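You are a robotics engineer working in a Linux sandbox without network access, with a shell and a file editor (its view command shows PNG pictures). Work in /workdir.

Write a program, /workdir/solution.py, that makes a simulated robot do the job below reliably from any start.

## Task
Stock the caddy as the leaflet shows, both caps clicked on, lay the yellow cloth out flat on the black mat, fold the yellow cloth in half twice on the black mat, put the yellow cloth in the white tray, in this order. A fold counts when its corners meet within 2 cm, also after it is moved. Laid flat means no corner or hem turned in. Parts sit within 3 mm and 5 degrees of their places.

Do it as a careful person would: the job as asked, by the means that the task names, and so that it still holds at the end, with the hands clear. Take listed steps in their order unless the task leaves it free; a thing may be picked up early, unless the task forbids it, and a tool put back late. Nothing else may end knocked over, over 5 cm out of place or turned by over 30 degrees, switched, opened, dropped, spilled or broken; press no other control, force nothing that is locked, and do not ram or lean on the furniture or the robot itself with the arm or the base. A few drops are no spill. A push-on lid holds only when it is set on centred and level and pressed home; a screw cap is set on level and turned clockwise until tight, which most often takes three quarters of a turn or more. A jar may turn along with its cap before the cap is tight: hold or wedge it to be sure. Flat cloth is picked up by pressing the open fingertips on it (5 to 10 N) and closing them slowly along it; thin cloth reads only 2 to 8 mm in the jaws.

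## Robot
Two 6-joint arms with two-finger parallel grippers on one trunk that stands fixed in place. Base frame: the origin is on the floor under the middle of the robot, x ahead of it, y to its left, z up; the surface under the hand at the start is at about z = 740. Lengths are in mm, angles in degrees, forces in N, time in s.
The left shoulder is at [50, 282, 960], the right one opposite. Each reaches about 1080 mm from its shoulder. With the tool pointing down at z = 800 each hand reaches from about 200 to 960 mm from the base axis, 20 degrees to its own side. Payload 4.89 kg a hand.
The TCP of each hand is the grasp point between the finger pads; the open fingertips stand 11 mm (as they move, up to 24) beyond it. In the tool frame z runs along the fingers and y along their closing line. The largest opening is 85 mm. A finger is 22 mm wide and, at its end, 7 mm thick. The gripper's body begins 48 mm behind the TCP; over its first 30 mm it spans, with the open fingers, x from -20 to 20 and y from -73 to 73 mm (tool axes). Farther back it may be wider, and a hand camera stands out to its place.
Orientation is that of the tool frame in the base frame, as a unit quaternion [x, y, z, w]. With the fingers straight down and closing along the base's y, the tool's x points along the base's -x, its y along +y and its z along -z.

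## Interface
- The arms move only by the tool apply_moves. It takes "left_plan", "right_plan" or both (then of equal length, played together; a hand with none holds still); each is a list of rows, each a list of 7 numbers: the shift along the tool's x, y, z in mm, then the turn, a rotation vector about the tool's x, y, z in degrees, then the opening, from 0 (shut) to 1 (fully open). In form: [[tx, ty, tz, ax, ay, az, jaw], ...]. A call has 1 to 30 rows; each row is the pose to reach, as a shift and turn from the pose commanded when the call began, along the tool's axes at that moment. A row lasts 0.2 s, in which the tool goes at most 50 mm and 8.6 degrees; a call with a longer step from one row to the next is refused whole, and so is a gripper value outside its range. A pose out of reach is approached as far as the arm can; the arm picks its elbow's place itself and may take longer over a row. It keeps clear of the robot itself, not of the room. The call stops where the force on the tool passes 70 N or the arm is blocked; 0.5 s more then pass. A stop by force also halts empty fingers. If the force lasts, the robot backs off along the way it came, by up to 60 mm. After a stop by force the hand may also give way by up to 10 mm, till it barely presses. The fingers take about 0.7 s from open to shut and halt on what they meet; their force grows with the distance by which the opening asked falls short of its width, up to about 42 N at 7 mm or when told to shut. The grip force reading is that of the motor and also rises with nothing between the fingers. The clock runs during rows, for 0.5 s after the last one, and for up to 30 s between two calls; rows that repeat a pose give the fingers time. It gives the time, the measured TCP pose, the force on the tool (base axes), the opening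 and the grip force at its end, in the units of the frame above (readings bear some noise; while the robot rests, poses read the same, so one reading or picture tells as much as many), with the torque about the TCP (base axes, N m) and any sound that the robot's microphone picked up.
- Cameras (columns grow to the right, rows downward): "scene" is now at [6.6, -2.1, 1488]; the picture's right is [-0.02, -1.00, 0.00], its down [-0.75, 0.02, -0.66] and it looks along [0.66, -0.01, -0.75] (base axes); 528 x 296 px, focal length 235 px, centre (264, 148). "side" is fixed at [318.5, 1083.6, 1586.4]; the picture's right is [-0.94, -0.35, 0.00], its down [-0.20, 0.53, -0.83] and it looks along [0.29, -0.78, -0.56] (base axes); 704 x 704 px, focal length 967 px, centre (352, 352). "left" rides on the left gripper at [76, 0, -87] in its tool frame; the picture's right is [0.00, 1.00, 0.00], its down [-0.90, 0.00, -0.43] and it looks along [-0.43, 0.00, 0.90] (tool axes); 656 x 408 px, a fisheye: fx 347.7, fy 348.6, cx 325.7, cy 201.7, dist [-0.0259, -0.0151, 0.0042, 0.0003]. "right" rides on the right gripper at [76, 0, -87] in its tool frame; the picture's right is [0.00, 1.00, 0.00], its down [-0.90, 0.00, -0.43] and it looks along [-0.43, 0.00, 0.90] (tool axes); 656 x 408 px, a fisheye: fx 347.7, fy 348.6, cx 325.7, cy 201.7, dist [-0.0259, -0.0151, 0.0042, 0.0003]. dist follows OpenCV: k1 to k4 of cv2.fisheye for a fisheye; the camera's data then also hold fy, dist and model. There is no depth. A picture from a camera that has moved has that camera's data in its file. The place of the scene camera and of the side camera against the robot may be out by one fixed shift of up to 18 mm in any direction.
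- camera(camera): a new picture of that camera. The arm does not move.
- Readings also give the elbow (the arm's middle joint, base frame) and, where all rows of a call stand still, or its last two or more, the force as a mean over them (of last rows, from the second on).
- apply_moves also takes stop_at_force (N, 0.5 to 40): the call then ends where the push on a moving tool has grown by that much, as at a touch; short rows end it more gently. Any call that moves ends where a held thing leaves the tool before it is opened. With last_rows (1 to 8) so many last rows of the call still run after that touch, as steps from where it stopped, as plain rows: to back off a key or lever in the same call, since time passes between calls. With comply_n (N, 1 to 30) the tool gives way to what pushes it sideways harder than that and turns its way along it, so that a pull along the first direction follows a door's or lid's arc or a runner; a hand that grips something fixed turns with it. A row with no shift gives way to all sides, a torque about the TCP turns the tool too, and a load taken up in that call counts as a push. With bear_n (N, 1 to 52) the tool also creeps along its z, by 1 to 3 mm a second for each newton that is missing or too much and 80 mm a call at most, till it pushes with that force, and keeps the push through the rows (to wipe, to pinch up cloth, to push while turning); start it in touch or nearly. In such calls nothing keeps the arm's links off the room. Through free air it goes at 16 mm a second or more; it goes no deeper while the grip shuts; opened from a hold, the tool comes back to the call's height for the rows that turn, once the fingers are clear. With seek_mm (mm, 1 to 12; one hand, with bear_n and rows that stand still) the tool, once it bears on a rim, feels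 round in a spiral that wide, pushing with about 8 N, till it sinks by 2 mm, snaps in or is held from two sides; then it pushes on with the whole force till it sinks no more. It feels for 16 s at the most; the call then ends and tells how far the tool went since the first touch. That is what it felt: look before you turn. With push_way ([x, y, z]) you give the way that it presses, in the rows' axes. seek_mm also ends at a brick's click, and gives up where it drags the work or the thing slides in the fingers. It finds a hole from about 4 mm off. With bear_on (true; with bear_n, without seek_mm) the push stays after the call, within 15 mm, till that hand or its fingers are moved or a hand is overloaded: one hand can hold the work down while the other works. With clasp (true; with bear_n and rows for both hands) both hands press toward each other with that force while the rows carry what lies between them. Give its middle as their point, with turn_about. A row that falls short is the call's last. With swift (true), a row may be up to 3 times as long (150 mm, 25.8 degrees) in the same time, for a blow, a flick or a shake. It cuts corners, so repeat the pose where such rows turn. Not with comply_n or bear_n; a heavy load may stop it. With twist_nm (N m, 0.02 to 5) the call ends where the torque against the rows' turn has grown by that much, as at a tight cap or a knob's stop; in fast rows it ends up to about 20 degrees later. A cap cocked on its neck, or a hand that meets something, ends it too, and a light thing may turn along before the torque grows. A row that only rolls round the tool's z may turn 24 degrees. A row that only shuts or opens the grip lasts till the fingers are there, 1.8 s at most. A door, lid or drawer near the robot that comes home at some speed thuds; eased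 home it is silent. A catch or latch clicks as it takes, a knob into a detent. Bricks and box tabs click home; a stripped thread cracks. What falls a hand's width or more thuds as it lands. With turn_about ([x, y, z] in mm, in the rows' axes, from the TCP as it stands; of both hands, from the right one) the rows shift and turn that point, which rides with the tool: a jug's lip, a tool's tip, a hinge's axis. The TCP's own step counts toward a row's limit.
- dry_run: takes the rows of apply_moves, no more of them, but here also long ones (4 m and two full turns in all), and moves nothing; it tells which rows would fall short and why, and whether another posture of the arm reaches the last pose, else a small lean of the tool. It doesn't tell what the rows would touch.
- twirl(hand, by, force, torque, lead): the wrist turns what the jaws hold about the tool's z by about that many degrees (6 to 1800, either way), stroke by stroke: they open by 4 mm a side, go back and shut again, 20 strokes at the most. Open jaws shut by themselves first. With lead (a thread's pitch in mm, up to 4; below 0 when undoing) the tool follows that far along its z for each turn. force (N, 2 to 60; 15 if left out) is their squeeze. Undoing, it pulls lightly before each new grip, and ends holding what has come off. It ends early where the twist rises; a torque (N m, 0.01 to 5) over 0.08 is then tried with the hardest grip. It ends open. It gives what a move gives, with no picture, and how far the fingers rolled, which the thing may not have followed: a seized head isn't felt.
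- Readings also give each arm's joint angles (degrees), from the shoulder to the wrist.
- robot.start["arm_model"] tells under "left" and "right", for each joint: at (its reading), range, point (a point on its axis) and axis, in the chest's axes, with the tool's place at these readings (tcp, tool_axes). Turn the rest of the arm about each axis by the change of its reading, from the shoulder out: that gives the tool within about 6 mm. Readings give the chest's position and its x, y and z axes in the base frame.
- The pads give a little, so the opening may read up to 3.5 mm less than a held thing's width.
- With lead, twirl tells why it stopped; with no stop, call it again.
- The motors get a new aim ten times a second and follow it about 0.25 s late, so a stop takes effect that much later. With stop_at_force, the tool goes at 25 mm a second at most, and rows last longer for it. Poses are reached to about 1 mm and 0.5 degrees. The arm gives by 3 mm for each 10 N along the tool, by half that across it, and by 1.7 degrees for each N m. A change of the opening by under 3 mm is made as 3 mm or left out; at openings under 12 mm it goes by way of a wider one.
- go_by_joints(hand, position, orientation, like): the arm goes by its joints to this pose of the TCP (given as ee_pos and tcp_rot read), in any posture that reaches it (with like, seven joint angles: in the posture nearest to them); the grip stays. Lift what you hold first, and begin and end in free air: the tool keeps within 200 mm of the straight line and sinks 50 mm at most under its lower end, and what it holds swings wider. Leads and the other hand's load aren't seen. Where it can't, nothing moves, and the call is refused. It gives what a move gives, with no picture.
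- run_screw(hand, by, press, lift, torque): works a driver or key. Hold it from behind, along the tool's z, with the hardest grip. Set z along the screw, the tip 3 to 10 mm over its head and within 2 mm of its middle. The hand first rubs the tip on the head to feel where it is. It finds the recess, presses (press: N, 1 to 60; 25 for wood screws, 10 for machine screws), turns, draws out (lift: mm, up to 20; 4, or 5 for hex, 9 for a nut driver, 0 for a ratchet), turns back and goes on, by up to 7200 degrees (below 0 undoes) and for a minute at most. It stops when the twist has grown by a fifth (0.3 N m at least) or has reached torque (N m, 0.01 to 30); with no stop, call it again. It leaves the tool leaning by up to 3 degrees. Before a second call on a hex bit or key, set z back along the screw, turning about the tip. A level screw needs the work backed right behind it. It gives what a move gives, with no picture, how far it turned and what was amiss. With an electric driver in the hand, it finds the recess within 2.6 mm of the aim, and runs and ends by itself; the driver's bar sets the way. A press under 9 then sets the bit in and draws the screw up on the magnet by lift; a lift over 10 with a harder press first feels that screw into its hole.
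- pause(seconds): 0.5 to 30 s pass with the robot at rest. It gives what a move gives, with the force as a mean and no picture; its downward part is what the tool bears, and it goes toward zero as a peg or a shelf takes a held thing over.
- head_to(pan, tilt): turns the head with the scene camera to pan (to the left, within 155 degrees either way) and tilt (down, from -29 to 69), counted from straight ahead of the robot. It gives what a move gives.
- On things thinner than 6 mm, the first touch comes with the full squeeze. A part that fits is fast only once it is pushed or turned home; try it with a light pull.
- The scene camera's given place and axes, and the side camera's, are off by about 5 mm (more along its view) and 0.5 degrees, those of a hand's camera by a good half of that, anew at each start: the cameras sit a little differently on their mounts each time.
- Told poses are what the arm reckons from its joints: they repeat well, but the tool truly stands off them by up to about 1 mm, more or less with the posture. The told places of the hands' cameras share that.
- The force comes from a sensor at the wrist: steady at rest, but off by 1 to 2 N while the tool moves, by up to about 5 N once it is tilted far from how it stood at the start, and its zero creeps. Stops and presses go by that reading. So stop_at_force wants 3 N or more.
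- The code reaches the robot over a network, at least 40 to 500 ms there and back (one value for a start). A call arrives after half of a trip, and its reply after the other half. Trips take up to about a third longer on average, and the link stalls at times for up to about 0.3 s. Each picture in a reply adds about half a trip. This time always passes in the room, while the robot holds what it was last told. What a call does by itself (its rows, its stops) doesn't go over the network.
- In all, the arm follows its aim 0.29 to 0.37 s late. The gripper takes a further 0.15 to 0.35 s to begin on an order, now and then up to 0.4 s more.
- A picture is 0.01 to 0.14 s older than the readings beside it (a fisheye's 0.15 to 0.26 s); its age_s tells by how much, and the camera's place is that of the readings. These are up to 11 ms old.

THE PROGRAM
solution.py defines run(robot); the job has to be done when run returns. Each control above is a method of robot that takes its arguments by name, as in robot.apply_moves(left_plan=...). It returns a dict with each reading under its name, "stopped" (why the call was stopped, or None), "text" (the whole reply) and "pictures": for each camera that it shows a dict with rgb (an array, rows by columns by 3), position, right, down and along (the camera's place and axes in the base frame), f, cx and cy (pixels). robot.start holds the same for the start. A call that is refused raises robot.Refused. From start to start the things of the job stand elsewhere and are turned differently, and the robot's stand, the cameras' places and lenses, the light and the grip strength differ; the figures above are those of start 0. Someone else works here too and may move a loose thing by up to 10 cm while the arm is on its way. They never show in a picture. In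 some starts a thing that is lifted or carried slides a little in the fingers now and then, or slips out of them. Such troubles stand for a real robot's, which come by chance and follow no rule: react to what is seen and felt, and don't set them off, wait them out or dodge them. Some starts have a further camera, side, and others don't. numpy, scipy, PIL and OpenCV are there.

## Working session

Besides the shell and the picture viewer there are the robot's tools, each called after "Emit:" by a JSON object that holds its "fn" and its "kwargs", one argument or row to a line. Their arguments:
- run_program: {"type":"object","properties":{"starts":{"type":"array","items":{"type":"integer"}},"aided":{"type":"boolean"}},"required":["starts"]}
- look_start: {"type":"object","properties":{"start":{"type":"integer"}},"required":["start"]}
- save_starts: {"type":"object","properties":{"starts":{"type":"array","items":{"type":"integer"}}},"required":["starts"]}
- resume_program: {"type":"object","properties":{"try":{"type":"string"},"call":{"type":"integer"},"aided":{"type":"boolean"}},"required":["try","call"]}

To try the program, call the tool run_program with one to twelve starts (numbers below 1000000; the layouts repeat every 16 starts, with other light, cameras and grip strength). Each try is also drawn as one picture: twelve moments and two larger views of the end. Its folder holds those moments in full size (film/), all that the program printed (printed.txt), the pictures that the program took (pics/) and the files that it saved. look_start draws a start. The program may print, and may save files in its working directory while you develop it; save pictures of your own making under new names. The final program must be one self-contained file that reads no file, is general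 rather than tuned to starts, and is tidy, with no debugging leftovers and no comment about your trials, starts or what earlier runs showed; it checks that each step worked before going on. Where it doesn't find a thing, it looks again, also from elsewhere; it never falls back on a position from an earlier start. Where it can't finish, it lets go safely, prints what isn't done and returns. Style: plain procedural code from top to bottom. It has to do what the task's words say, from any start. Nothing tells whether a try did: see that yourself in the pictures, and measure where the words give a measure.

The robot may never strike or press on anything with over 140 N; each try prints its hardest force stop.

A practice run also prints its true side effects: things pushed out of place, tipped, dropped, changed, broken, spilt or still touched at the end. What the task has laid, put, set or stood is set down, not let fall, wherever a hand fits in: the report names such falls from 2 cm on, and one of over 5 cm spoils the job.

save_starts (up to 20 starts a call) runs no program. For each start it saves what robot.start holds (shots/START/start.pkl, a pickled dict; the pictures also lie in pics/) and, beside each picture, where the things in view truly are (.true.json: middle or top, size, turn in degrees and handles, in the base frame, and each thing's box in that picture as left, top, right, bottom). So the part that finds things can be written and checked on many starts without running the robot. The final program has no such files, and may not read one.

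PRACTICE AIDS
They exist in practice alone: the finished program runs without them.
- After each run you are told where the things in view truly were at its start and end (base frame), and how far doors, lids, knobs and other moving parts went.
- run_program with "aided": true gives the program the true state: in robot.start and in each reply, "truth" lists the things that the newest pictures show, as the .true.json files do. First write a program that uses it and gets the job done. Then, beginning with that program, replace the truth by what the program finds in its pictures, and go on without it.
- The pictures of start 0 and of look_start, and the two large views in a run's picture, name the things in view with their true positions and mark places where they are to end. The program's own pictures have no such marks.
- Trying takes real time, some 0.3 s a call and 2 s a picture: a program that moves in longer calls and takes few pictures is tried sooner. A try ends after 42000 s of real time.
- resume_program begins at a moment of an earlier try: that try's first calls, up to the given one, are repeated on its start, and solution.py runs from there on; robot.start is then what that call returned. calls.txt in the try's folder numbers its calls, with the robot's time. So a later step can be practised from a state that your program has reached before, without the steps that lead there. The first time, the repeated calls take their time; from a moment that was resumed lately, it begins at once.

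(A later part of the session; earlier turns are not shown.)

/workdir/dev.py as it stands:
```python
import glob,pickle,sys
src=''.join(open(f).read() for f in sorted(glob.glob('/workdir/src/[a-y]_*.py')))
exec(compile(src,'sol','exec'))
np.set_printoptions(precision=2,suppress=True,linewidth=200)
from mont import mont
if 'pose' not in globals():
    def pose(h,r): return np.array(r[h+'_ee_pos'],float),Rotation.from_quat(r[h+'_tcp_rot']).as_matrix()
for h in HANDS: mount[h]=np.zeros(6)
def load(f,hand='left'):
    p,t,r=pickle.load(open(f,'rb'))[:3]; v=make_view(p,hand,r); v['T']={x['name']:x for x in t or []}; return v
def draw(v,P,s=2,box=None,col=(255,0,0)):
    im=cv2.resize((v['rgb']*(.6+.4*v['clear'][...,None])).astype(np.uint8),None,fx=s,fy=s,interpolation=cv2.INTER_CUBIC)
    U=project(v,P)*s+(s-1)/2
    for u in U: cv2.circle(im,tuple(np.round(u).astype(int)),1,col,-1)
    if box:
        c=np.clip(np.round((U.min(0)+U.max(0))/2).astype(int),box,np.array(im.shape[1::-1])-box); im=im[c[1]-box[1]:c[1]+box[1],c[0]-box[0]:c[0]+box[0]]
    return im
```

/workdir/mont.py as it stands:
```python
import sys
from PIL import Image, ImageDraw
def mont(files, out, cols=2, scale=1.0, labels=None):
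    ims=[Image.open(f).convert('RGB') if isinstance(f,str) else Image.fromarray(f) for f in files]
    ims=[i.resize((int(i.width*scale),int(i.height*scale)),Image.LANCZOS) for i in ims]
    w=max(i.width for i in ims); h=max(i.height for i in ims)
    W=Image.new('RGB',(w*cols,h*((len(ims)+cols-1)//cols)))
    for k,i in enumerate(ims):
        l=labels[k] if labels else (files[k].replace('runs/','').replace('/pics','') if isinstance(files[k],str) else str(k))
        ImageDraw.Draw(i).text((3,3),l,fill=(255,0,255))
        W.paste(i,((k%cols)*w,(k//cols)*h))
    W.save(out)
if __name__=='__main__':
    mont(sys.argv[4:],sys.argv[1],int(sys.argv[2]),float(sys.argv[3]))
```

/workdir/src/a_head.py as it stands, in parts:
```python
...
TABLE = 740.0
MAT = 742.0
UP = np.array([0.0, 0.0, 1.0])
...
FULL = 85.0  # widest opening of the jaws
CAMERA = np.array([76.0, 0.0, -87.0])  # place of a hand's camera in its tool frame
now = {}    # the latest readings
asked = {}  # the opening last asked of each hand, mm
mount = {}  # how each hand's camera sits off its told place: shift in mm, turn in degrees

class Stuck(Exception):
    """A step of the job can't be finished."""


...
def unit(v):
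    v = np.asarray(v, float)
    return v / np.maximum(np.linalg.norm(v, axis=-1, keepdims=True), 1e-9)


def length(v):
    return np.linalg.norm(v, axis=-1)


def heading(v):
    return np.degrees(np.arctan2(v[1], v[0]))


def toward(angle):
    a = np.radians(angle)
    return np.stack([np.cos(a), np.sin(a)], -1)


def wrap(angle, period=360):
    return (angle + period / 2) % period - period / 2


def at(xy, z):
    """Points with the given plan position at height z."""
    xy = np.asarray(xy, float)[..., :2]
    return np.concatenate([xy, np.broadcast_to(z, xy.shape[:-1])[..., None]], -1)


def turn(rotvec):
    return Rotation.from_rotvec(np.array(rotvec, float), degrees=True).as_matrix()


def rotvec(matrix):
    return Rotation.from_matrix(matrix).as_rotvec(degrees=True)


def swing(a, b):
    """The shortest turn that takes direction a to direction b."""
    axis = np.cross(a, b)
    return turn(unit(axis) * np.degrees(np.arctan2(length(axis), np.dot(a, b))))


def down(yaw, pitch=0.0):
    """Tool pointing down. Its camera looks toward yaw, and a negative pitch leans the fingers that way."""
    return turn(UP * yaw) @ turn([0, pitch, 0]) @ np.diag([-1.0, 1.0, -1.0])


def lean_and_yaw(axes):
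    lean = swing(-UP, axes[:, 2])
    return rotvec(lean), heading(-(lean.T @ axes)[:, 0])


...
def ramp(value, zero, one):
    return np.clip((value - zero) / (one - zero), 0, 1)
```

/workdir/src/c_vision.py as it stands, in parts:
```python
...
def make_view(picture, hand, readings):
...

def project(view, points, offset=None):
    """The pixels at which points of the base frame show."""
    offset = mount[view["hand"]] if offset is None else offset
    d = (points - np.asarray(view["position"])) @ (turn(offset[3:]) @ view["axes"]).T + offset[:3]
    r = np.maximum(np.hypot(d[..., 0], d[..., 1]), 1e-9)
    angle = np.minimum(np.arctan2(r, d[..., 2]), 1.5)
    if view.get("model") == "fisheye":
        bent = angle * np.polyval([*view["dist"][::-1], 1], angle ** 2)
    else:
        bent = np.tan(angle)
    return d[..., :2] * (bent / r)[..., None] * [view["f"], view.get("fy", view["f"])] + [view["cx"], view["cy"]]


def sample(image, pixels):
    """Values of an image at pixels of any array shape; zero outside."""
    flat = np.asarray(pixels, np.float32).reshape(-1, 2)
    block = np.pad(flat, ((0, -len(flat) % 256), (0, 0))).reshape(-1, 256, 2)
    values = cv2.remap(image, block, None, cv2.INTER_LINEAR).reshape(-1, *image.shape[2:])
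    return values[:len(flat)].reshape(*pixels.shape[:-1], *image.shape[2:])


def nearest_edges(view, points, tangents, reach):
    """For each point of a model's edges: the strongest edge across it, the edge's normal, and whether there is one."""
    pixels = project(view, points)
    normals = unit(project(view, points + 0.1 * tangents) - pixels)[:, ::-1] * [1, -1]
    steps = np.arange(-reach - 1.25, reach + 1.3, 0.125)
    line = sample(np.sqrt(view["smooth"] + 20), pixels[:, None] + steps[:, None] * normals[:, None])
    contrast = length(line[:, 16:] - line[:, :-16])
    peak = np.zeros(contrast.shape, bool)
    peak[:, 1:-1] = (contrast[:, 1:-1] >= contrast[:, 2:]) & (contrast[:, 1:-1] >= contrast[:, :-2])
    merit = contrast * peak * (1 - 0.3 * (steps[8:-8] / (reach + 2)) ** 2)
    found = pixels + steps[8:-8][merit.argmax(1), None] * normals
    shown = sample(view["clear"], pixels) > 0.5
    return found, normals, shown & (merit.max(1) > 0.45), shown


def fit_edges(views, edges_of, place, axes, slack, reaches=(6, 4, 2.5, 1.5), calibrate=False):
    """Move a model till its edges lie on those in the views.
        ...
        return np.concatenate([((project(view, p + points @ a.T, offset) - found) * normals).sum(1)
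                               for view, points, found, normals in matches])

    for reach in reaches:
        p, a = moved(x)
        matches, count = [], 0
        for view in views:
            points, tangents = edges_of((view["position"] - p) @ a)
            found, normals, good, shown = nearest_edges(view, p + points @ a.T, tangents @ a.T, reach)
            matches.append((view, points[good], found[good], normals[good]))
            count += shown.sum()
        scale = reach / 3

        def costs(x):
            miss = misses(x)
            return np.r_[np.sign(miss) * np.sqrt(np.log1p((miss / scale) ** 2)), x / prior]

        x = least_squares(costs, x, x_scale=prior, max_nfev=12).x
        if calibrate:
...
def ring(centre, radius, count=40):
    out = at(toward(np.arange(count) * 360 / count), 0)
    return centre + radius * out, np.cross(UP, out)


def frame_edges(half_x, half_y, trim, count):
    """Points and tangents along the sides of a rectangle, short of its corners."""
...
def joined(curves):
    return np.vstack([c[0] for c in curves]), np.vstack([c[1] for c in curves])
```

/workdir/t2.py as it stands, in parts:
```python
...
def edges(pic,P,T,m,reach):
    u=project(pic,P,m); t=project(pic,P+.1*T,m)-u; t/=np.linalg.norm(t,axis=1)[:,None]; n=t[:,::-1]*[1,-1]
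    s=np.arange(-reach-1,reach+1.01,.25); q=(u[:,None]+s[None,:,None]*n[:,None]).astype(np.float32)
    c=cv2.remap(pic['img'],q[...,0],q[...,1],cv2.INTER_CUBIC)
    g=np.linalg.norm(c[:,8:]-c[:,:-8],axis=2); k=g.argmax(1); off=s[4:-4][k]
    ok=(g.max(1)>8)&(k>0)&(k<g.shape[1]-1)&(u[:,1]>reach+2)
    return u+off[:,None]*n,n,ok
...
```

View /workdir/v/m.png

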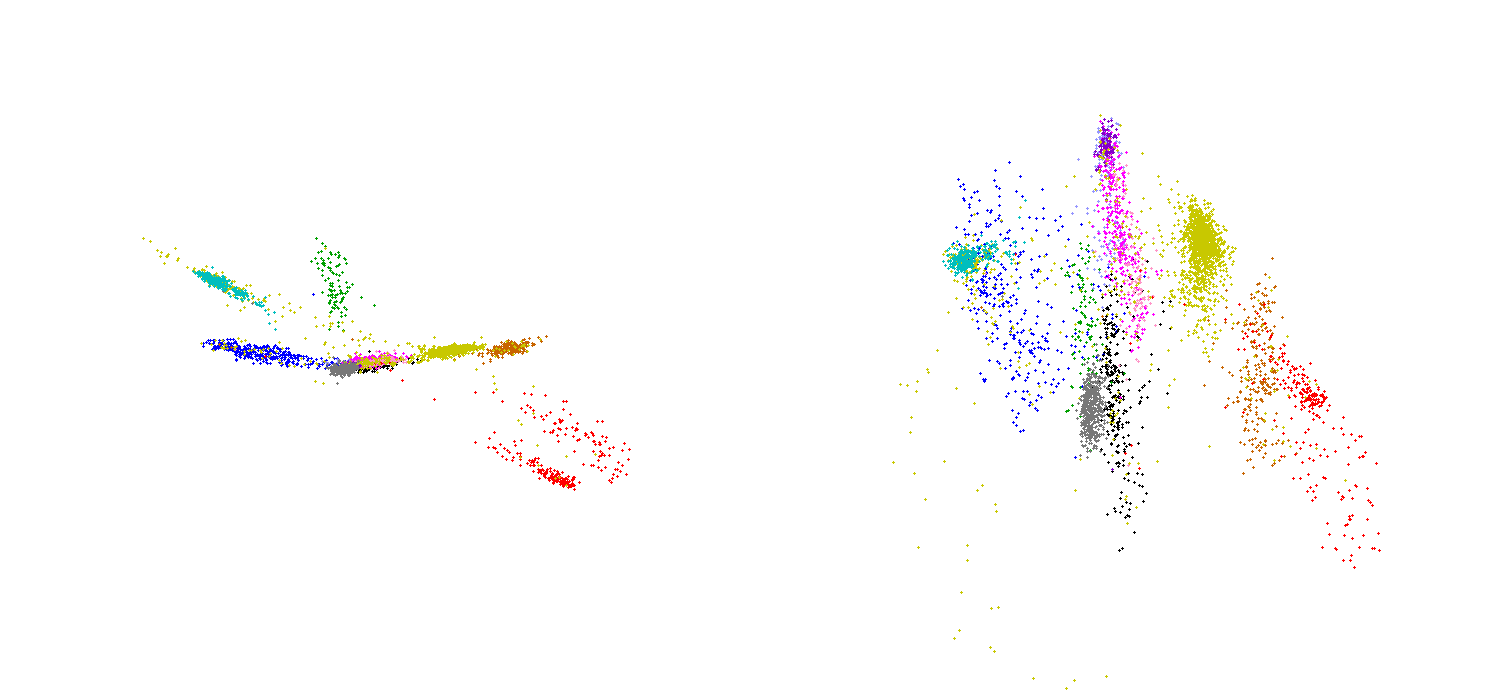

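```bash
cd /workdir && python3 - <<'E'
s=open('src/a_head.py').read()
s=s.replace('''

class Stuck''','''
neutral = {}  # the mat's colour in each hand's camera, which all other colours are judged against


class Stuck''',1).replace('degrees\n\nneutral','degrees\nneutral')
open('src/a_head.py','w').write(s)
E
cat > src/b_motion.py <<'E'

# ---------------------------------------------------------------- moving

def pose(hand, readings=now):
    return np.array(readings[hand + "_ee_pos"], float), Rotation.from_quat(readings[hand + "_tcp_rot"]).as_matrix()


def note(reply):
    now.clear()
    now.update(reply)


def fell_short(reply):
    return any("approached as far" in key for key in reply)


def as_rows(path, place, axes):
    return [[*map(float, (p - place) @ axes), *map(float, rotvec(axes.T @ a)), float(w / FULL)] for p, a, w in path]


def play(robot, paths, **options):
    """Run one path of (place, axes, opening) a hand. True if it ran to its end."""
    for first in range(0, len(next(iter(paths.values()))), 30):
        plans = {hand + "_plan": as_rows(path[first:first + 30], *(path[first - 1][:2] if first else pose(hand)))
                 for hand, path in paths.items()}
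        asked.update({hand: path[:first + 30][-1][2] for hand, path in paths.items()})
        note(robot.apply_moves(**plans, **options))
        if now["stopped"] or fell_short(now):
            return False
    return True


def straight_paths(goals, step, ease, settle):
    """Rows that take each hand straight to its goal (place, axes, opening); what is None or left out stays."""
    spans, rows = {}, 1
    for hand, goal in goals.items():
        place, axes, opening = (*goal, None, None)[:3]
        here, facing = pose(hand)
        first = np.r_[here, np.hstack(lean_and_yaw(facing))]
        span = np.r_[here if place is None else place, np.hstack(lean_and_yaw(facing if axes is None else axes))] - first
        spans[hand] = first, span, asked[hand] if opening is None else opening
        rows = max(rows, int(np.ceil(max(length(span[:3]) / step, (length(span[3:6]) + abs(span[6])) / 8.2))))
    shares = np.r_[np.cumsum(np.convolve(np.ones(rows) / rows, np.ones(ease) / ease)), np.ones(settle)]
    return {hand: [(v[:3], turn(v[3:6]) @ down(v[6]), opening) for v in first + np.outer(shares, span)]
            for hand, (first, span, opening) in spans.items()}


def go_all(robot, goals, step=45, ease=1, settle=0, **options):
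    return play(robot, straight_paths(goals, step, ease, settle), **options)


def go(robot, hand, place=None, axes=None, opening=None, **options):
    return go_all(robot, {hand: (place, axes, opening)}, **options)


def shift(robot, hand, by, **options):
    return go(robot, hand, pose(hand)[0] + by, **options)


def rise(robot, hands, z, **options):
    low = {hand: (at(pose(hand)[0], z),) for hand in hands if pose(hand)[0][2] < z - 3}
    return not low or go_all(robot, low, **options)


def jaws(robot, hands, opening):
    return play(robot, {hand: [(*pose(hand), opening)] for hand in hands})

E
python3 - <<'E'
s=open('/workdir/src/c_vision.py').read()
s=s.replace('''def project(view''','''def look(robot, hand):
    return make_view(robot.camera(camera=hand)["pictures"][hand], hand, now)


def camera_at(place, yaw, pitch):
    """The pose of the tool that puts its camera at this place."""
    axes = down(yaw, pitch)
    return np.asarray(place, float) - axes @ CAMERA, axes


def project(view''',1)
s=s.replace('''def nearest_edges(''','''def plan_grid(low, high, step):
    """Plan positions, indexed by x and y."""
    return np.stack(np.meshgrid(*(np.arange(a, b, step) for a, b in zip(low, high)), indexing="ij"), -1).astype(float)


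def tones(rgb):
    """Warmth, greenness and lightness, on a log scale so that light and colour cast only add to them."""
    r, g, b = np.moveaxis(np.log(rgb + 8), -1, 0)
    return np.stack([r - b, g - (r + b) / 2, g], -1)


def balance(views):
    """Take the black mat, the dark area in front of the robot, as the camera's neutral colour."""
    spots = at(plan_grid((420, -200), (840, 220), 8), MAT)
    seen = np.vstack([tones(sample(v["smooth"], project(v, spots))[sample(v["clear"], project(v, spots)) > 0.99])
                      for v in views])
    dark = seen[:, 2] < np.percentile(seen[:, 2], 20) + 0.25
    neutral[views[0]["hand"]] = np.median(seen[dark], 0)


COLOURS = {  # for warmth, greenness and lightness: the edges (none, full) of each colour
    "teal": ([(-0.1, -0.3)], [(0.14, 0.24)], [(-0.1, 0.3)]),
    "blue": ([(-0.06, -0.18)], [(0.2, 0.14)], []),
    "white": ([(0.42, 0.28), (-0.12, -0.03)], [(0.15, 0.09)], [(0.25, 0.5)]),
    "bristle": ([(0.42, 0.28), (-0.02, 0.07)], [(0.15, 0.09)], [(0.7, 0.45)]),
    "brown": ([(0.62, 0.76), (1.25, 1.1)], [(-0.08, 0.0), (0.22, 0.15)], []),
    "red": ([(0.3, 0.55)], [(-0.03, -0.14)], []),
    "green": ([(-0.35, -0.2), (0.4, 0.25)], [(0.07, 0.16)], []),
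    "black": ([(0.35, 0.2), (-0.3, -0.15)], [(0.18, 0.1)], [(0.55, 0.35)]),
    "yellow": ([(0.7, 1.0)], [(0.12, 0.24)], []),
}


def colour_at(view, colour, points):
    """How much each point shows this colour, from 0 to 1."""
    if colour not in view:
        tone = tones(view["smooth"]) - neutral[view["hand"]]
        share = view["clear"].copy()
        for k, limits in enumerate(COLOURS[colour]):
            for none, full in limits:
                share *= ramp(tone[..., k], none, full)
        view[colour] = share
    return sample(view[colour], project(view, points))


def shown(view, points):
    return colour_at(view, "clear", points)


def nearest_edges(''',1)
s=s.replace('''    shown = sample(view["clear"], pixels) > 0.5
    return found, normals, shown & (merit.max(1) > 0.45), shown''','''    in_view = shown(view, points) > 0.5
    return found, normals, in_view & (merit.max(1) > 0.45), in_view''').replace('good, shown = nearest','good, in_view = nearest').replace('count += shown.sum()','count += in_view.sum()')
s=s.replace('''[sample(v["clear"], project(v, spots)) > 0.99])
                      for v in views])''','''[shown(v, spots) > 0.99]) for v in views])''')
s+='''
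def match_plan(views, colour, z, low, high, pattern, radius, yaws, step):
    """The best place, yaw and score for a flat pattern of one colour at height z.

    pattern gives, for positions in the thing's own frame, 1 where the colour belongs, -1 where it doesn't, else 0.
    """
    grid = plan_grid(low, high, step)
    seen = sum(shown(view, at(grid, z)) for view in views)
    image = (2 * sum(colour_at(view, colour, at(grid, z)) for view in views) - seen) / np.maximum(seen, 1)
    reach = step * np.ceil(radius / step)
    around = plan_grid((-reach, -reach), (reach + 1, reach + 1), step)
    best = None, 0.0, -1.0
    for yaw in yaws:
        kernel = pattern(around @ turn(UP * yaw)[:2, :2]).astype(np.float32)
        kernel /= np.where(kernel > 0, 2 * (kernel > 0).sum(), 2 * (kernel < 0).sum())
        score = cv2.filter2D(image, -1, kernel, borderType=cv2.BORDER_CONSTANT)
        if score.max() > best[2]:
            best = grid[np.unravel_index(score.argmax(), score.shape)], yaw, score.max()
    return best


def outside_box(xy, half_x, half_y):
    """How far positions lie outside a rectangle; negative inside."""
    return np.maximum(np.abs(xy[..., 0]) - half_x, np.abs(xy[..., 1]) - half_y)

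'''
open('/workdir/src/c_vision.py','w').write(s)
E
cat > src/d_parts.py <<'E'

# ---------------------------------------------------------------- finding the caddy and its parts

CADDY_HALF = (75.0, 28.0)
CADDY_TOP = 772.5
HOLE_DEPTH = 26.0
HOLES = {"spray": (-47.0, 17.8), "brush": (2.0, 13.3), "tube": (47.0, 10.3)}  # place along the caddy, radius
PARTS_AREA = (280, 40), (960, 620)

# profile: (height, radius) from the foot up; rings: the circles that show as edges; bands: (height, colours);
# grip: height of the TCP over the foot; width: what the jaws read there.
PARTS = {
    "spray": dict(profile=[(0, 16.2), (1, 17), (75, 17), (80, 13.5), (80.1, 10.5), (91.5, 10.5), (92, 6.7), (103, 6.7)],
                  rings=[(0.5, 16.8), (75, 17), (80.1, 10.5), (91.5, 10.5), (103, 6.7)],
                  bands=[(8, "blue"), (25, "blue"), (73, "blue"), (77, "blue"), (87, "white")], crown="white",
                  grip=70.0, width=34.0),
    "brush": dict(profile=[(0, 11.7), (1, 12.5), (51.5, 12.5), (52, 11), (64, 11), (85, 13.5), (93, 9.3)],
                  rings=[(0.5, 12.3), (52, 11), (64, 11), (85, 13.5), (93, 9.3)],
                  bands=[(10, "brown"), (35, "brown"), (74, "bristle"), (85, "bristle")], crown="bristle",
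                  grip=58.0, width=25.0),
    "tube": dict(profile=[(0, 8.7), (1, 9.5), (65.5, 9.5), (66, 7), (72, 6.5)],
                 rings=[(0.5, 9.3), (65.5, 9.4)],
                 bands=[(8, "white"), (32, "white"), (58, "white")], crown="green",
                 grip=60.0, width=19.0),
    "white cap": dict(profile=[(0, 13.5), (28, 13.5)], rings=[(0, 13.5), (27.8, 13.3)],
                      bands=[(7, "white"), (22, "white")], crown="white", grip=29.0, width=27.0),
    "red top": dict(profile=[(0, 12), (21, 12)], rings=[(0, 12), (20.8, 11.8)],
                    bands=[(5, "red"), (16, "red")], crown="red", grip=28.0, width=24.0),
}


def height_of(name):
    return PARTS[name]["profile"][-1][0]


def radius_of(name, z):
    return np.interp(z, *np.transpose(PARTS[name]["profile"]), left=0, right=0)


def caddy_edges(eye):
    return joined([ring(np.array([x, 0, 0]), r) for x, r in HOLES.values()] + frame_edges(*CADDY_HALF, 3, 24))


def caddy_pattern(xy):
    out = outside_box(xy, *CADDY_HALF)
    in_hole = np.any([length(xy - [x, 0]) < r for x, r in HOLES.values()], 0)
    return np.where((out < 0) & ~in_hole, 1, np.where(out < 5, -1, 0))


def part_edges(name, eye, above=-1.0):
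    """The edges of a part that show from an eye, in the part's own frame."""
    profile = PARTS[name]["profile"]
    curves = [ring(UP * z, r) for z, r in PARTS[name]["rings"]]
    for (z0, r0), (z1, r1) in zip(profile, profile[1:]):
        slope = (r1 - r0) / (z1 - z0)
        cosine = (r0 + slope * (eye[2] - z0)) / length(eye[:2])
        if z1 - z0 > 7 and abs(cosine) < 0.95:
            for side in (-1, 1):
                out = at(toward(heading(eye) + side * np.degrees(np.arccos(cosine))), 0)
                line = np.linspace(out * r0 + UP * z0, out * r1 + UP * z1, int((z1 - z0) / 3) + 3)[1:-1]
                curves.append((line, np.tile(unit(out * slope + UP), (len(line), 1))))
    points, tangents = joined(curves)
    rays = points[:, None] + np.arange(1.0, 110, 1.5)[:, None] * unit(eye - points)[:, None]
    hidden = (length(rays[..., :2]) < radius_of(name, rays[..., 2]) - 0.15).any(1) | (points[:, 2] < above)
    return points[~hidden], tangents[~hidden]


def likeness(views, name, feet, axis, above=-1.0):
    """How well the part would explain the views with its foot at each of these places: about 0.5 to 1 where it is."""
    part, top = PARTS[name], height_of(name)
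    total, weight = 0.0, 0.0
    for view in views:
        sight = unit(view["position"] - (feet + axis * top / 2))
        side = unit(np.cross(axis, sight))
        front = np.cross(side, axis)
        for z, colour in part["bands"]:
            if z > above:
                middle, r = feet + axis * z, radius_of(name, z)
                inner = np.stack([middle + r * (s * side + np.sqrt(1 - s * s) * front) for s in (-0.75, 0, 0.75)])
                outer = np.stack([middle + s * (r + 4) * side for s in (-1, 1)])
                seen = shown(view, inner).mean(0)
                total += colour_at(view, colour, inner).mean(0) - 0.8 * seen * colour_at(view, colour, outer).mean(0)
                weight += seen
        r = radius_of(name, top)
        middle, beyond = feet + axis * (top - 2), np.cross(sight, side)
        inner = np.stack([middle + 0.7 * r * d for d in (side, -side, front, -front)])
        outer = middle + beyond * (7 + r * np.abs(sight @ axis))[:, None]
        seen = shown(view, inner).mean(0)
        total += 2 * (colour_at(view, part["crown"], inner).mean(0) - 0.6 * seen * colour_at(view, part["crown"], outer))
        weight += 2 * seen
    return total / np.maximum(weight, 0.45 * len(views) * (len(part["bands"]) + 2))


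def search_part(views, name, axes, area=PARTS_AREA, taken=()):
    """The best (score, foot, axis) for a part that stands or lies on the table along one of these axes."""
    spots = plan_grid(*area, 2.0).reshape(-1, 2)
    for other in taken:
        spots = spots[length(spots - other[:2]) > 20]
    top, colour = height_of(name), PARTS[name]["crown"]
    best = -1.0, None, None
    for axis in axes:
        level = TABLE + (PARTS[name]["width"] / 2 if abs(axis[2]) < 0.5 else top * (axis[2] < 0))
        crowns = at(spots, level + axis[2] * (top - 3))
        crowns = crowns[sum(colour_at(view, colour, crowns) for view in views) > 0.2 * len(views)]
        if len(crowns):
            feet = crowns - axis * (top - 3)
            scores = likeness(views, name, feet, axis)
            if scores.max() > best[0]:
                best = scores.max(), feet[scores.argmax()], axis
    return best

E
cat > t7.py <<'E'
from dev import *
import time
M=pickle.load(open('M17.pkl','rb'))
N={'spray':'screen spray','brush':'dusting brush','tube':'swab tube','white cap':'spray cap','red top':'swab tube top'}
ims=[]
for d in sorted(glob.glob('runs/017_*')):
    mount['left']=np.zeros(6); t0=time.time()
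    V=[load(d+'/%s.pkl'%n) for n in('a0','a1','a2')]; T={}
    for v in V: T.update(v['T'])
    balance(V); c=T['cleaning caddy']
    p,y,s=match_plan(V,'teal',772,*PARTS_AREA,caddy_pattern,90,range(0,360,6),2.5)
    o='%s caddy %s %d %.2f |'%(d[-2:],p-c['centre'][:2],wrap(y-c['yaw']),s)
    mount['left']=M[d]
    for k,n in enumerate(PARTS):
        s,f,a=search_part(V,n,[UP]); s2,f2,_=search_part(V,n,[UP],taken=[f]); o+=' %.2f/%.2f %.0f'%(s,s2,length(f[:2]-T[N[n]]['centre'][:2]))
        v=load(d+'/c%d.pkl'%k)
        if length(v['position'][:2]-f[:2])<85:
            s,f,a=search_part([v],n,[UP],(f[:2]-30,f[:2]+30))
            p,a,q=fit_edges([v],lambda e:part_edges(n,e),f,np.eye(3),[3,3,.1,.01,.01,.01]); o+=' (%.2f q%.2f %s)'%(s,q,np.round(p-at(T[N[n]]['centre'],740),1))
            if len(ims)<20: ims.append(draw(v,p+part_edges(n,v['position']-p)[0],3,(150,190)))
        o+=' |'
    print(o,'%.1fs'%(time.time()-t0))
mont(ims,'v/m.png',5,1)
E
python3 t7.py
```

```text
17 caddy [ 0.  -3.5] -1 0.65 | 0.78/0.34 1 (0.85 q0.75 [-0.7 -1.   0.1]) | 0.69/0.31 2 (0.82 q0.34 [ 0.9 -3.3 -0. ]) | 0.99/0.30 1 (0.94 q0.80 [-0.5 -0.2  0. ]) | 0.96/0.75 0 (1.00 q0.90 [-0.5 -0.4  0. ]) | 0.91/0.36 1 (0.99 q0.83 [ 0.1 -0.9 -0. ]) | 2.7s
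18 caddy [ 0.5 -3. ] -2 0.63 | 0.80/0.31 1 (0.85 q0.79 [-0.4  1.4 -0. ]) | 0.78/0.29 2 (0.85 q0.45 [ 0.8 -0.4 -0. ]) | 0.95/0.32 1 (0.87 q0.71 [-0.4  0.4 -0. ]) | 0.70/0.70 501 | 0.98/0.56 1 (0.97 q0.76 [-0.1  1.  -0. ]) | 2.2s
19 caddy [ 0.5 -2.5] -2 0.65 | 0.86/0.33 0 | 0.93/0.41 1 | 0.97/0.34 0 (0.95 q0.79 [-0.9  0.3 -0. ]) | 0.88/0.70 2 (1.00 q0.96 [-1.  -0.9 -0. ]) | 0.94/0.31 1 (0.99 q0.84 [ 0.1 -0.1 -0. ]) | 2.1s
20 caddy [-2.5 -3.5] -1 0.78 | 0.83/0.30 4 (0.87 q0.85 [-0.8  0.2 -0. ]) | 0.87/0.32 2 (0.88 q0.57 [-0.7  0.7 -0.1]) | 0.95/0.31 1 (0.98 q0.80 [-0.3 -0.3 -0. ]) | 0.87/0.75 2 (1.00 q0.94 [-0.2 -0.7 -0. ]) | 0.95/0.74 0 (0.96 q0.86 [-0.3 -0.2 -0. ]) | 2.0sTraceback (most recent call last):
  File "/workdir/t7.py", line 19, in <module>
    p,a,q=fit_edges([v],lambda e:part_edges(n,e),f,np.eye(3),[3,3,.1,.01,.01,.01]); o+=' (%.2f q%.2f %s)'%(s,q,np.round(p-at(T[N[n]]['centre'],740),1))
          ~~~~~~~~~^^^^^^^^^^^^^^^^^^^^^^^^^^^^^^^^^^^^^^^^^^^^^^^^^^^^^^^^^^^^^^^
  File "sol", line 288, in fit_edges
  File "sol", line 279, in moved
TypeError: unsupported operand type(s) for +: 'NoneType' and 'float'
```

View /workdir/v/m.png

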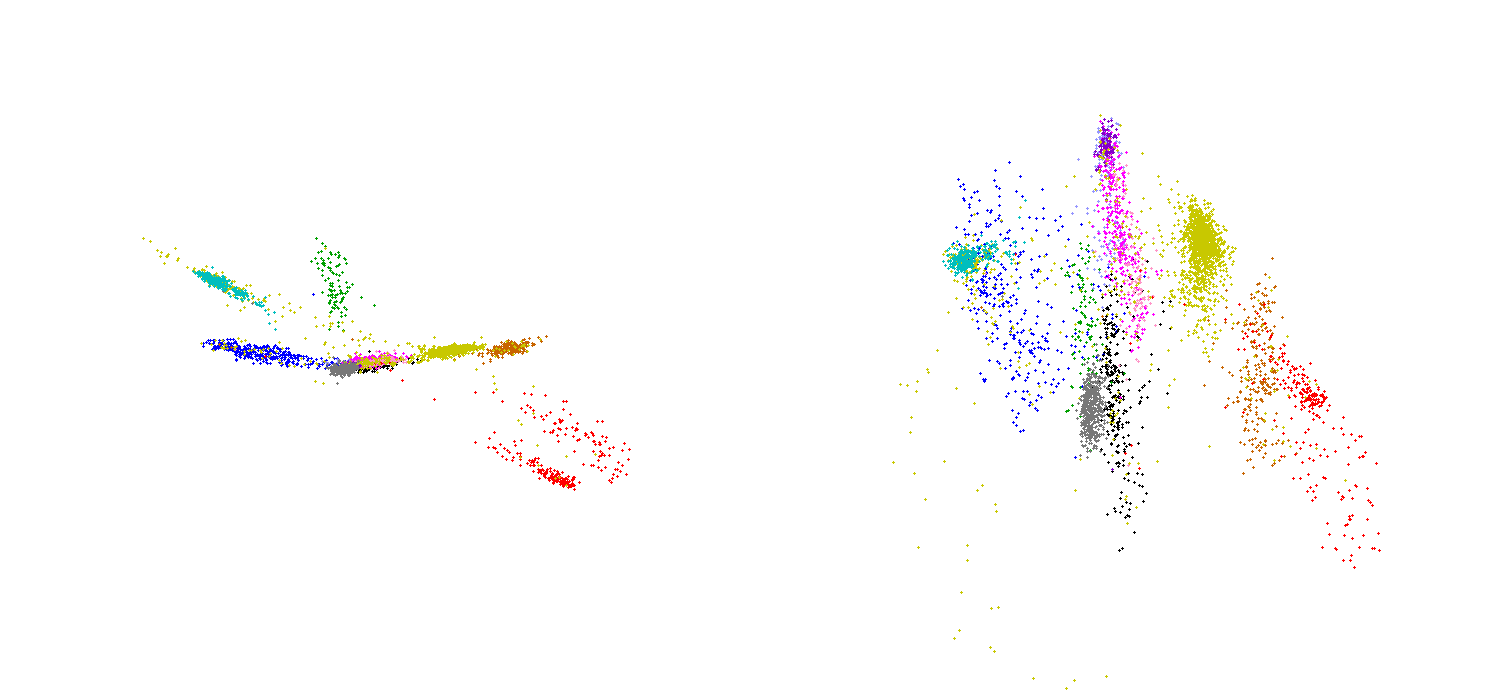

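```bash
cd /workdir && python3 - <<'E'
s=open('src/d_parts.py').read()
s=s.replace('''            scores = likeness(views, name, feet, axis)
''','''            around = at((feet + axis * top / 2)[:, None, :2] + 30 * toward(np.arange(0, 360, 30)), TABLE)
            ground = sum(colour_at(view, c, around).sum(1) for view in views for c in ("wood", "black"))
            ground /= 1 + sum(shown(view, around).sum(1) for view in views)
            scores = likeness(views, name, feet, axis) * (0.5 + 0.5 * ramp(ground, 0.1, 0.45))
''')
open('src/d_parts.py','w').write(s)
s=open('src/c_vision.py').read()
s=s.replace('''    "yellow"''','''    "wood": ([(0.33, 0.45), (0.85, 0.72)], [(0.02, 0.05), (0.16, 0.12)], []),
    "yellow"''')
open('src/c_vision.py','w').write(s)
s=open('t7.py').read()
s=s.replace("if length(v['position'][:2]-f[:2])<85:","if d[-2:] not in '19 21 22 24 25':")
open('t7.py','w').write(s)
E
python3 t7.py
```

```text
17 caddy [ 0.  -3.5] -1 0.65 | 0.78/0.34 1 (0.85 q0.75 [-0.7 -1.   0.1]) | 0.69/0.31 2 (0.82 q0.34 [ 0.9 -3.3 -0. ]) | 0.99/0.30 1 (0.94 q0.80 [-0.5 -0.2  0. ]) | 0.96/0.75 0 (1.00 q0.90 [-0.5 -0.4  0. ]) | 0.91/0.18 1 (0.99 q0.83 [ 0.1 -0.9 -0. ]) | 4.4sTraceback (most recent call last):
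  File "/workdir/t7.py", line 19, in <module>
    p,a,q=fit_edges([v],lambda e:part_edges(n,e),f,np.eye(3),[3,3,.1,.01,.01,.01]); o+=' (%.2f q%.2f %s)'%(s,q,np.round(p-at(T[N[n]]['centre'],740),1))
          ~~~~~~~~~^^^^^^^^^^^^^^^^^^^^^^^^^^^^^^^^^^^^^^^^^^^^^^^^^^^^^^^^^^^^^^^
  File "sol", line 289, in fit_edges
  File "sol", line 280, in moved
TypeError: unsupported operand type(s) for +: 'NoneType' and 'float'
```

View /workdir/v/m.png

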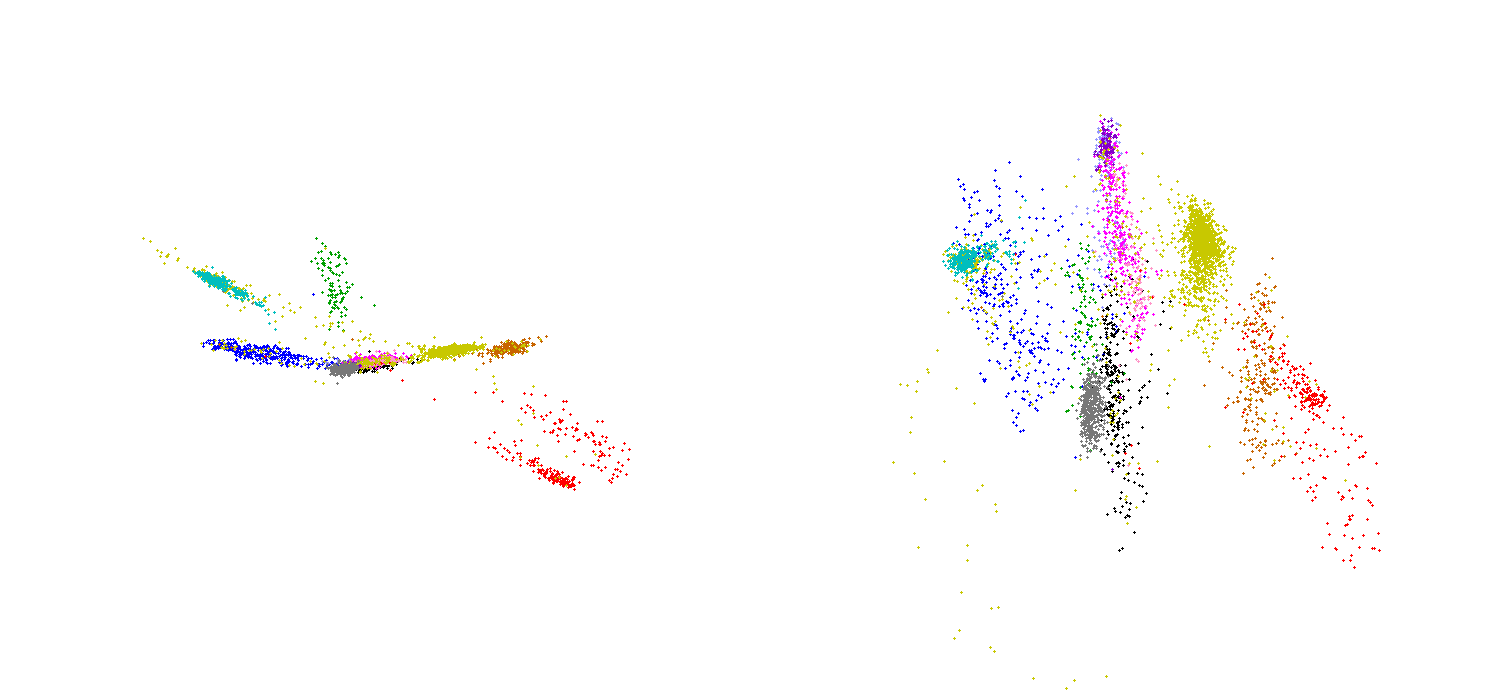

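```bash
cd /workdir && cat > t8.py <<'E'
from dev import *
M=pickle.load(open('M17.pkl','rb')); ims=[]
for d in sorted(glob.glob('runs/017_*'))[:2]:
    mount['left']=M[d]; V=[load(d+'/%s.pkl'%n) for n in('a0','a1','a2')]; balance(V)
    s,f,a=search_part(V,'white cap',[UP]); s2,f2,_=search_part(V,'white cap',[UP],taken=[f]); print(s,f,s2,f2)
    ims+=[draw(v,np.vstack([p+part_edges('white cap',v['position']-p)[0] for p in (f,f2)]),1) for v in V]
mont(ims,'v/m.png',3,1)
E
python3 t8.py
```

```text
0.9624193 [516. 366. 740.] 0.76280516 [442. 184. 740.]
0.5386202 [878. 452. 740.] 0.5381256 [526. 398. 740.]
```

View /workdir/v/m.png

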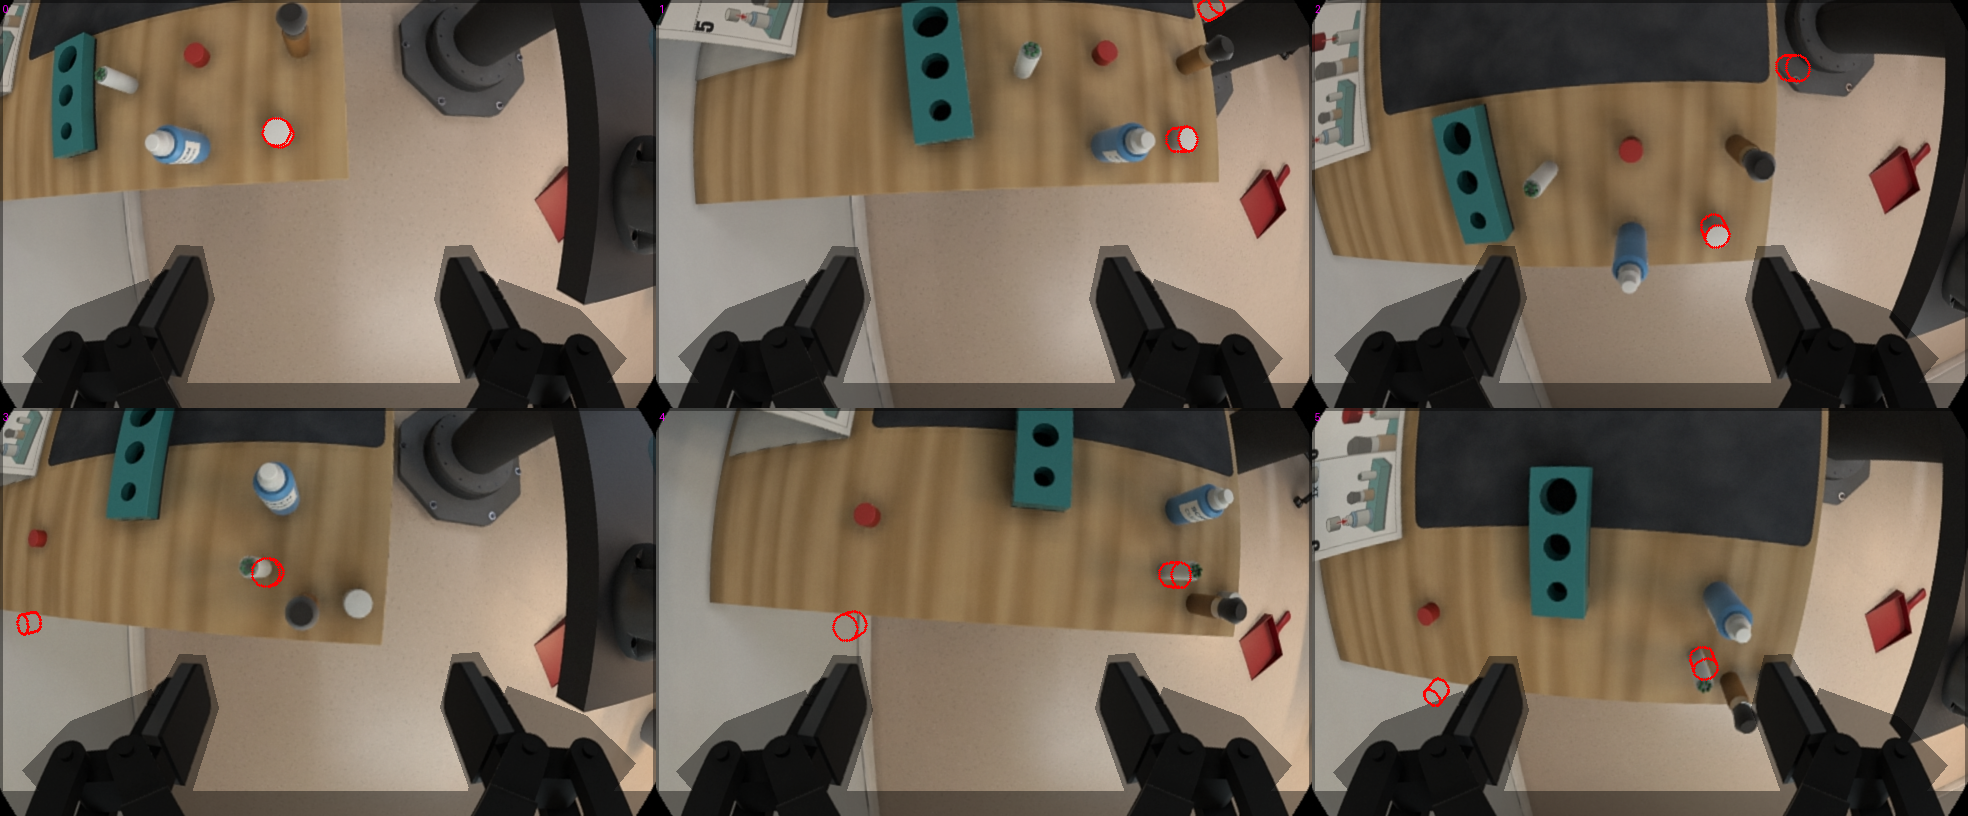

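```bash
cd /workdir && python3 - <<'E'
s=open('src/d_parts.py').read()
i=s.index('def search_part')
s=s[:i]+'''def fit_part(views, name, foot, axis, slack, reaches=(6, 4, 2.5, 1.5), above=-1.0):
    """Refine a part's foot and axis on its edges. slack: across and along it (mm), and its lean (degrees)."""
    across, along, lean = slack
    foot, axes, met = fit_edges(views, lambda eye: part_edges(name, eye, above), foot, swing(UP, axis + [1e-6, 0, 0]),
                                [across, across, along, lean, lean, 0.01], reaches)
    return foot, axes[:, 2], met


def search_part(views, name, axes, area=PARTS_AREA, taken=()):
    """The best (score, foot, axis) for a part that stands or lies on the table along one of these axes."""
    spots = plan_grid(*area, 2.0).reshape(-1, 2)
    for other in taken:
        spots = spots[length(spots - other[:2]) > 20]
    top, colour = height_of(name), PARTS[name]["crown"]
    guesses, crowns_at = [], {}
    for axis in axes:
        z = round(TABLE + (PARTS[name]["width"] / 2 if abs(axis[2]) < 0.5 else 3 + (top - 6) * (axis[2] > 0)), 1)
        if z not in crowns_at:
            crowns_at[z] = at(spots[sum(colour_at(view, colour, at(spots, z)) for view in views) > 0.2 * len(views)], z)
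            around = at(crowns_at[z][:, None, :2] + 30 * toward(np.arange(0, 360, 45)), TABLE)
            ground = sum(colour_at(view, c, around).sum(1) for view in views for c in ("wood", "black"))
            crowns_at[z] = crowns_at[z][ground > 0.3 * sum(shown(view, around).sum(1) for view in views)]
        feet = crowns_at[z] - axis * (top - 3)
        scores = likeness(views, name, feet, axis)
        for _ in range(4):
            if len(feet):
                guesses.append((scores.max(), feet[scores.argmax()], axis))
                apart = length(feet - feet[scores.argmax()]) > 15
                feet, scores = feet[apart], scores[apart]
    best = 0.0, None, None
    for score, foot, axis in sorted(guesses, key=lambda guess: -guess[0])[:4]:
        foot, axis, met = fit_part(views, name, foot, axis, (2, 2, 4) if abs(axis[2]) < 0.5 else (3, 0.1, 0.01), (4, 2.5, 1.5))
        if (score + met) / 2 > best[0]:
            best = (score + met) / 2, foot, axis
    return best

'''
open('src/d_parts.py','w').write(s)
s=open('src/c_vision.py').read()
s=s.replace("(0, -len(flat) % 256)","(0, 256 - len(flat) % 256)")
open('src/c_vision.py','w').write(s)
E
python3 t7.py | cut -c1-330
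```

```text
17 caddy [ 0.  -3.5] -1 0.65 | 0.79/0.29 1 (0.80 q0.72 [-0.7 -1.   0.1]) | 0.70/0.28 1 (0.58 q0.72 [-1.  -0.5 -0.2]) | 0.85/0.28 0 (0.88 q0.79 [-0.5 -0.3  0. ]) | 0.87/0.52 1 (0.95 q0.90 [-0.5 -0.4  0. ]) | 0.93/0.00 1 (0.91 q0.86 [ 0.  -0.9 -0.1]) | 5.5s
18 caddy [ 0.5 -3. ] -2 0.63 | 0.79/0.27 1 (0.82 q0.78 [-0.3  1.4 -0.1]) | 0.73/0.19 0 (0.57 q0.51 [ 0.3  0.  -0.1]) | 0.78/0.30 1 (0.79 q0.72 [-0.4  0.4 -0. ]) | 0.37/0.39 97 (0.75 q0.44 [107.5 -29.6   0. ]) | 0.89/0.14 1 (0.87 q0.79 [-0.1  1.  -0.1]) | 5.4s
19 caddy [ 0.5 -2.5] -2 0.65 | 0.84/0.27 0 | 0.79/0.29 1 | 0.83/0.33 1 | 0.88/0.52 0 | 0.92/0.12 0 | 4.9s
20 caddy [-2.5 -3.5] -1 0.78 | 0.79/0.26 1 (0.87 q0.85 [-0.8  0.2 -0.1]) | 0.78/0.22 1 (0.63 q0.32 [ 2.8 -4.1 -0. ]) | 0.86/0.29 0 (0.90 q0.79 [-0.3 -0.3 -0. ]) | 0.86/0.66 0 (0.97 q0.94 [-0.2 -0.7 -0. ]) | 0.92/0.32 0 (0.64 q0.33 [0.5 6.2 0. ]) | 5.4s
21 caddy [-0.5 -2. ] 1 0.79 | 0.76/0.24 1 | 0.69/0.26 1 | 0.78/0.35 1 | 0.83/0.57 1 | 0.90/0.18 0 | 4.9s
22 caddy [ 2.5 -0.5] -2 0.66 | 0.77/0.30 0 | 0.64/0.20 0 | 0.75/0.26 0 | 0.88/0.39 1 | 0.80/0.09 0 | 4.9s
24 caddy [-1.5  0. ] 0 0.78 | 0.83/0.24 0 | 0.80/0.21 1 | 0.77/0.33 1 | 0.91/0.48 0 | 0.95/0.41 0 | 5.1s
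25 caddy [-1. -4.] 0 0.79 | 0.80/0.30 1 | 0.77/0.17 1 | 0.72/0.26 1 | 0.72/0.51 2 | 0.91/0.14 1 | 4.6s
27 caddy [-4.  -4.5] -3 0.71 | 0.89/0.32 0 (0.81 q0.75 [ 0.2 -0.9  0.4]) | 0.83/0.32 1 (0.78 q0.64 [ 0.7 -0.4 -0.1]) | 0.82/0.34 2 (0.85 q0.76 [-0.4 -0.4  0.1]) | 0.88/0.51 1 (0.96 q0.91 [-0.2  0.5  0.1]) | 0.82/0.03 1 (0.91 q0.83 [-0.3  0.7 -0. ]) | 5.5s
28 caddy [ 0.5 -0.5] 0 0.74 | 0.78/0.28 0 (0.80 q0.74 [ 0.1  1.3 -0. ]) | 0.69/0.23 0 (0.52 q0.26 [ 4.3 -2.4  0. ]) | 0.75/0.30 1 (0.82 q0.73 [-0.  0. -0.]) | 0.91/0.43 1 (0.94 q0.93 [-0.5 -0.3  0. ]) | 0.89/0.32 0 (0.79 q0.80 [ 0.5 -0.1 -0.1]) | 5.4s
30 caddy [0.  0.5] 3 0.58 | 0.73/0.30 1 (0.80 q0.74 [ 1.5  1.6 -0.3]) | 0.68/0.29 1 (0.67 q0.48 [ 0.2  0.4 -0.1]) | 0.84/0.26 1 (0.82 q0.73 [ 0.7  0.6 -0. ]) | 0.79/0.49 1 (0.93 q0.91 [ 0.  -0.7 -0. ]) | 0.83/0.09 1 (0.77 q0.58 [ 0.7 -0.3 -0.1]) | 5.4s
31 caddy [-2.5 -4. ] 3 0.72 | 0.71/0.28 1 (0.84 q0.70 [ 0.3 -0.2  0.3]) | 0.72/0.22 1 (0.76 q0.53 [ 0.6  0.4 -0.2]) | 0.78/0.32 1 (0.88 q0.77 [-0.2  0.5  0. ]) | 0.84/0.47 1 (0.96 q0.94 [0.1 0.7 0.1]) | 0.85/0.27 1 (0.91 q0.84 [-0.3  0.5 -0.1]) | 5.2s
```

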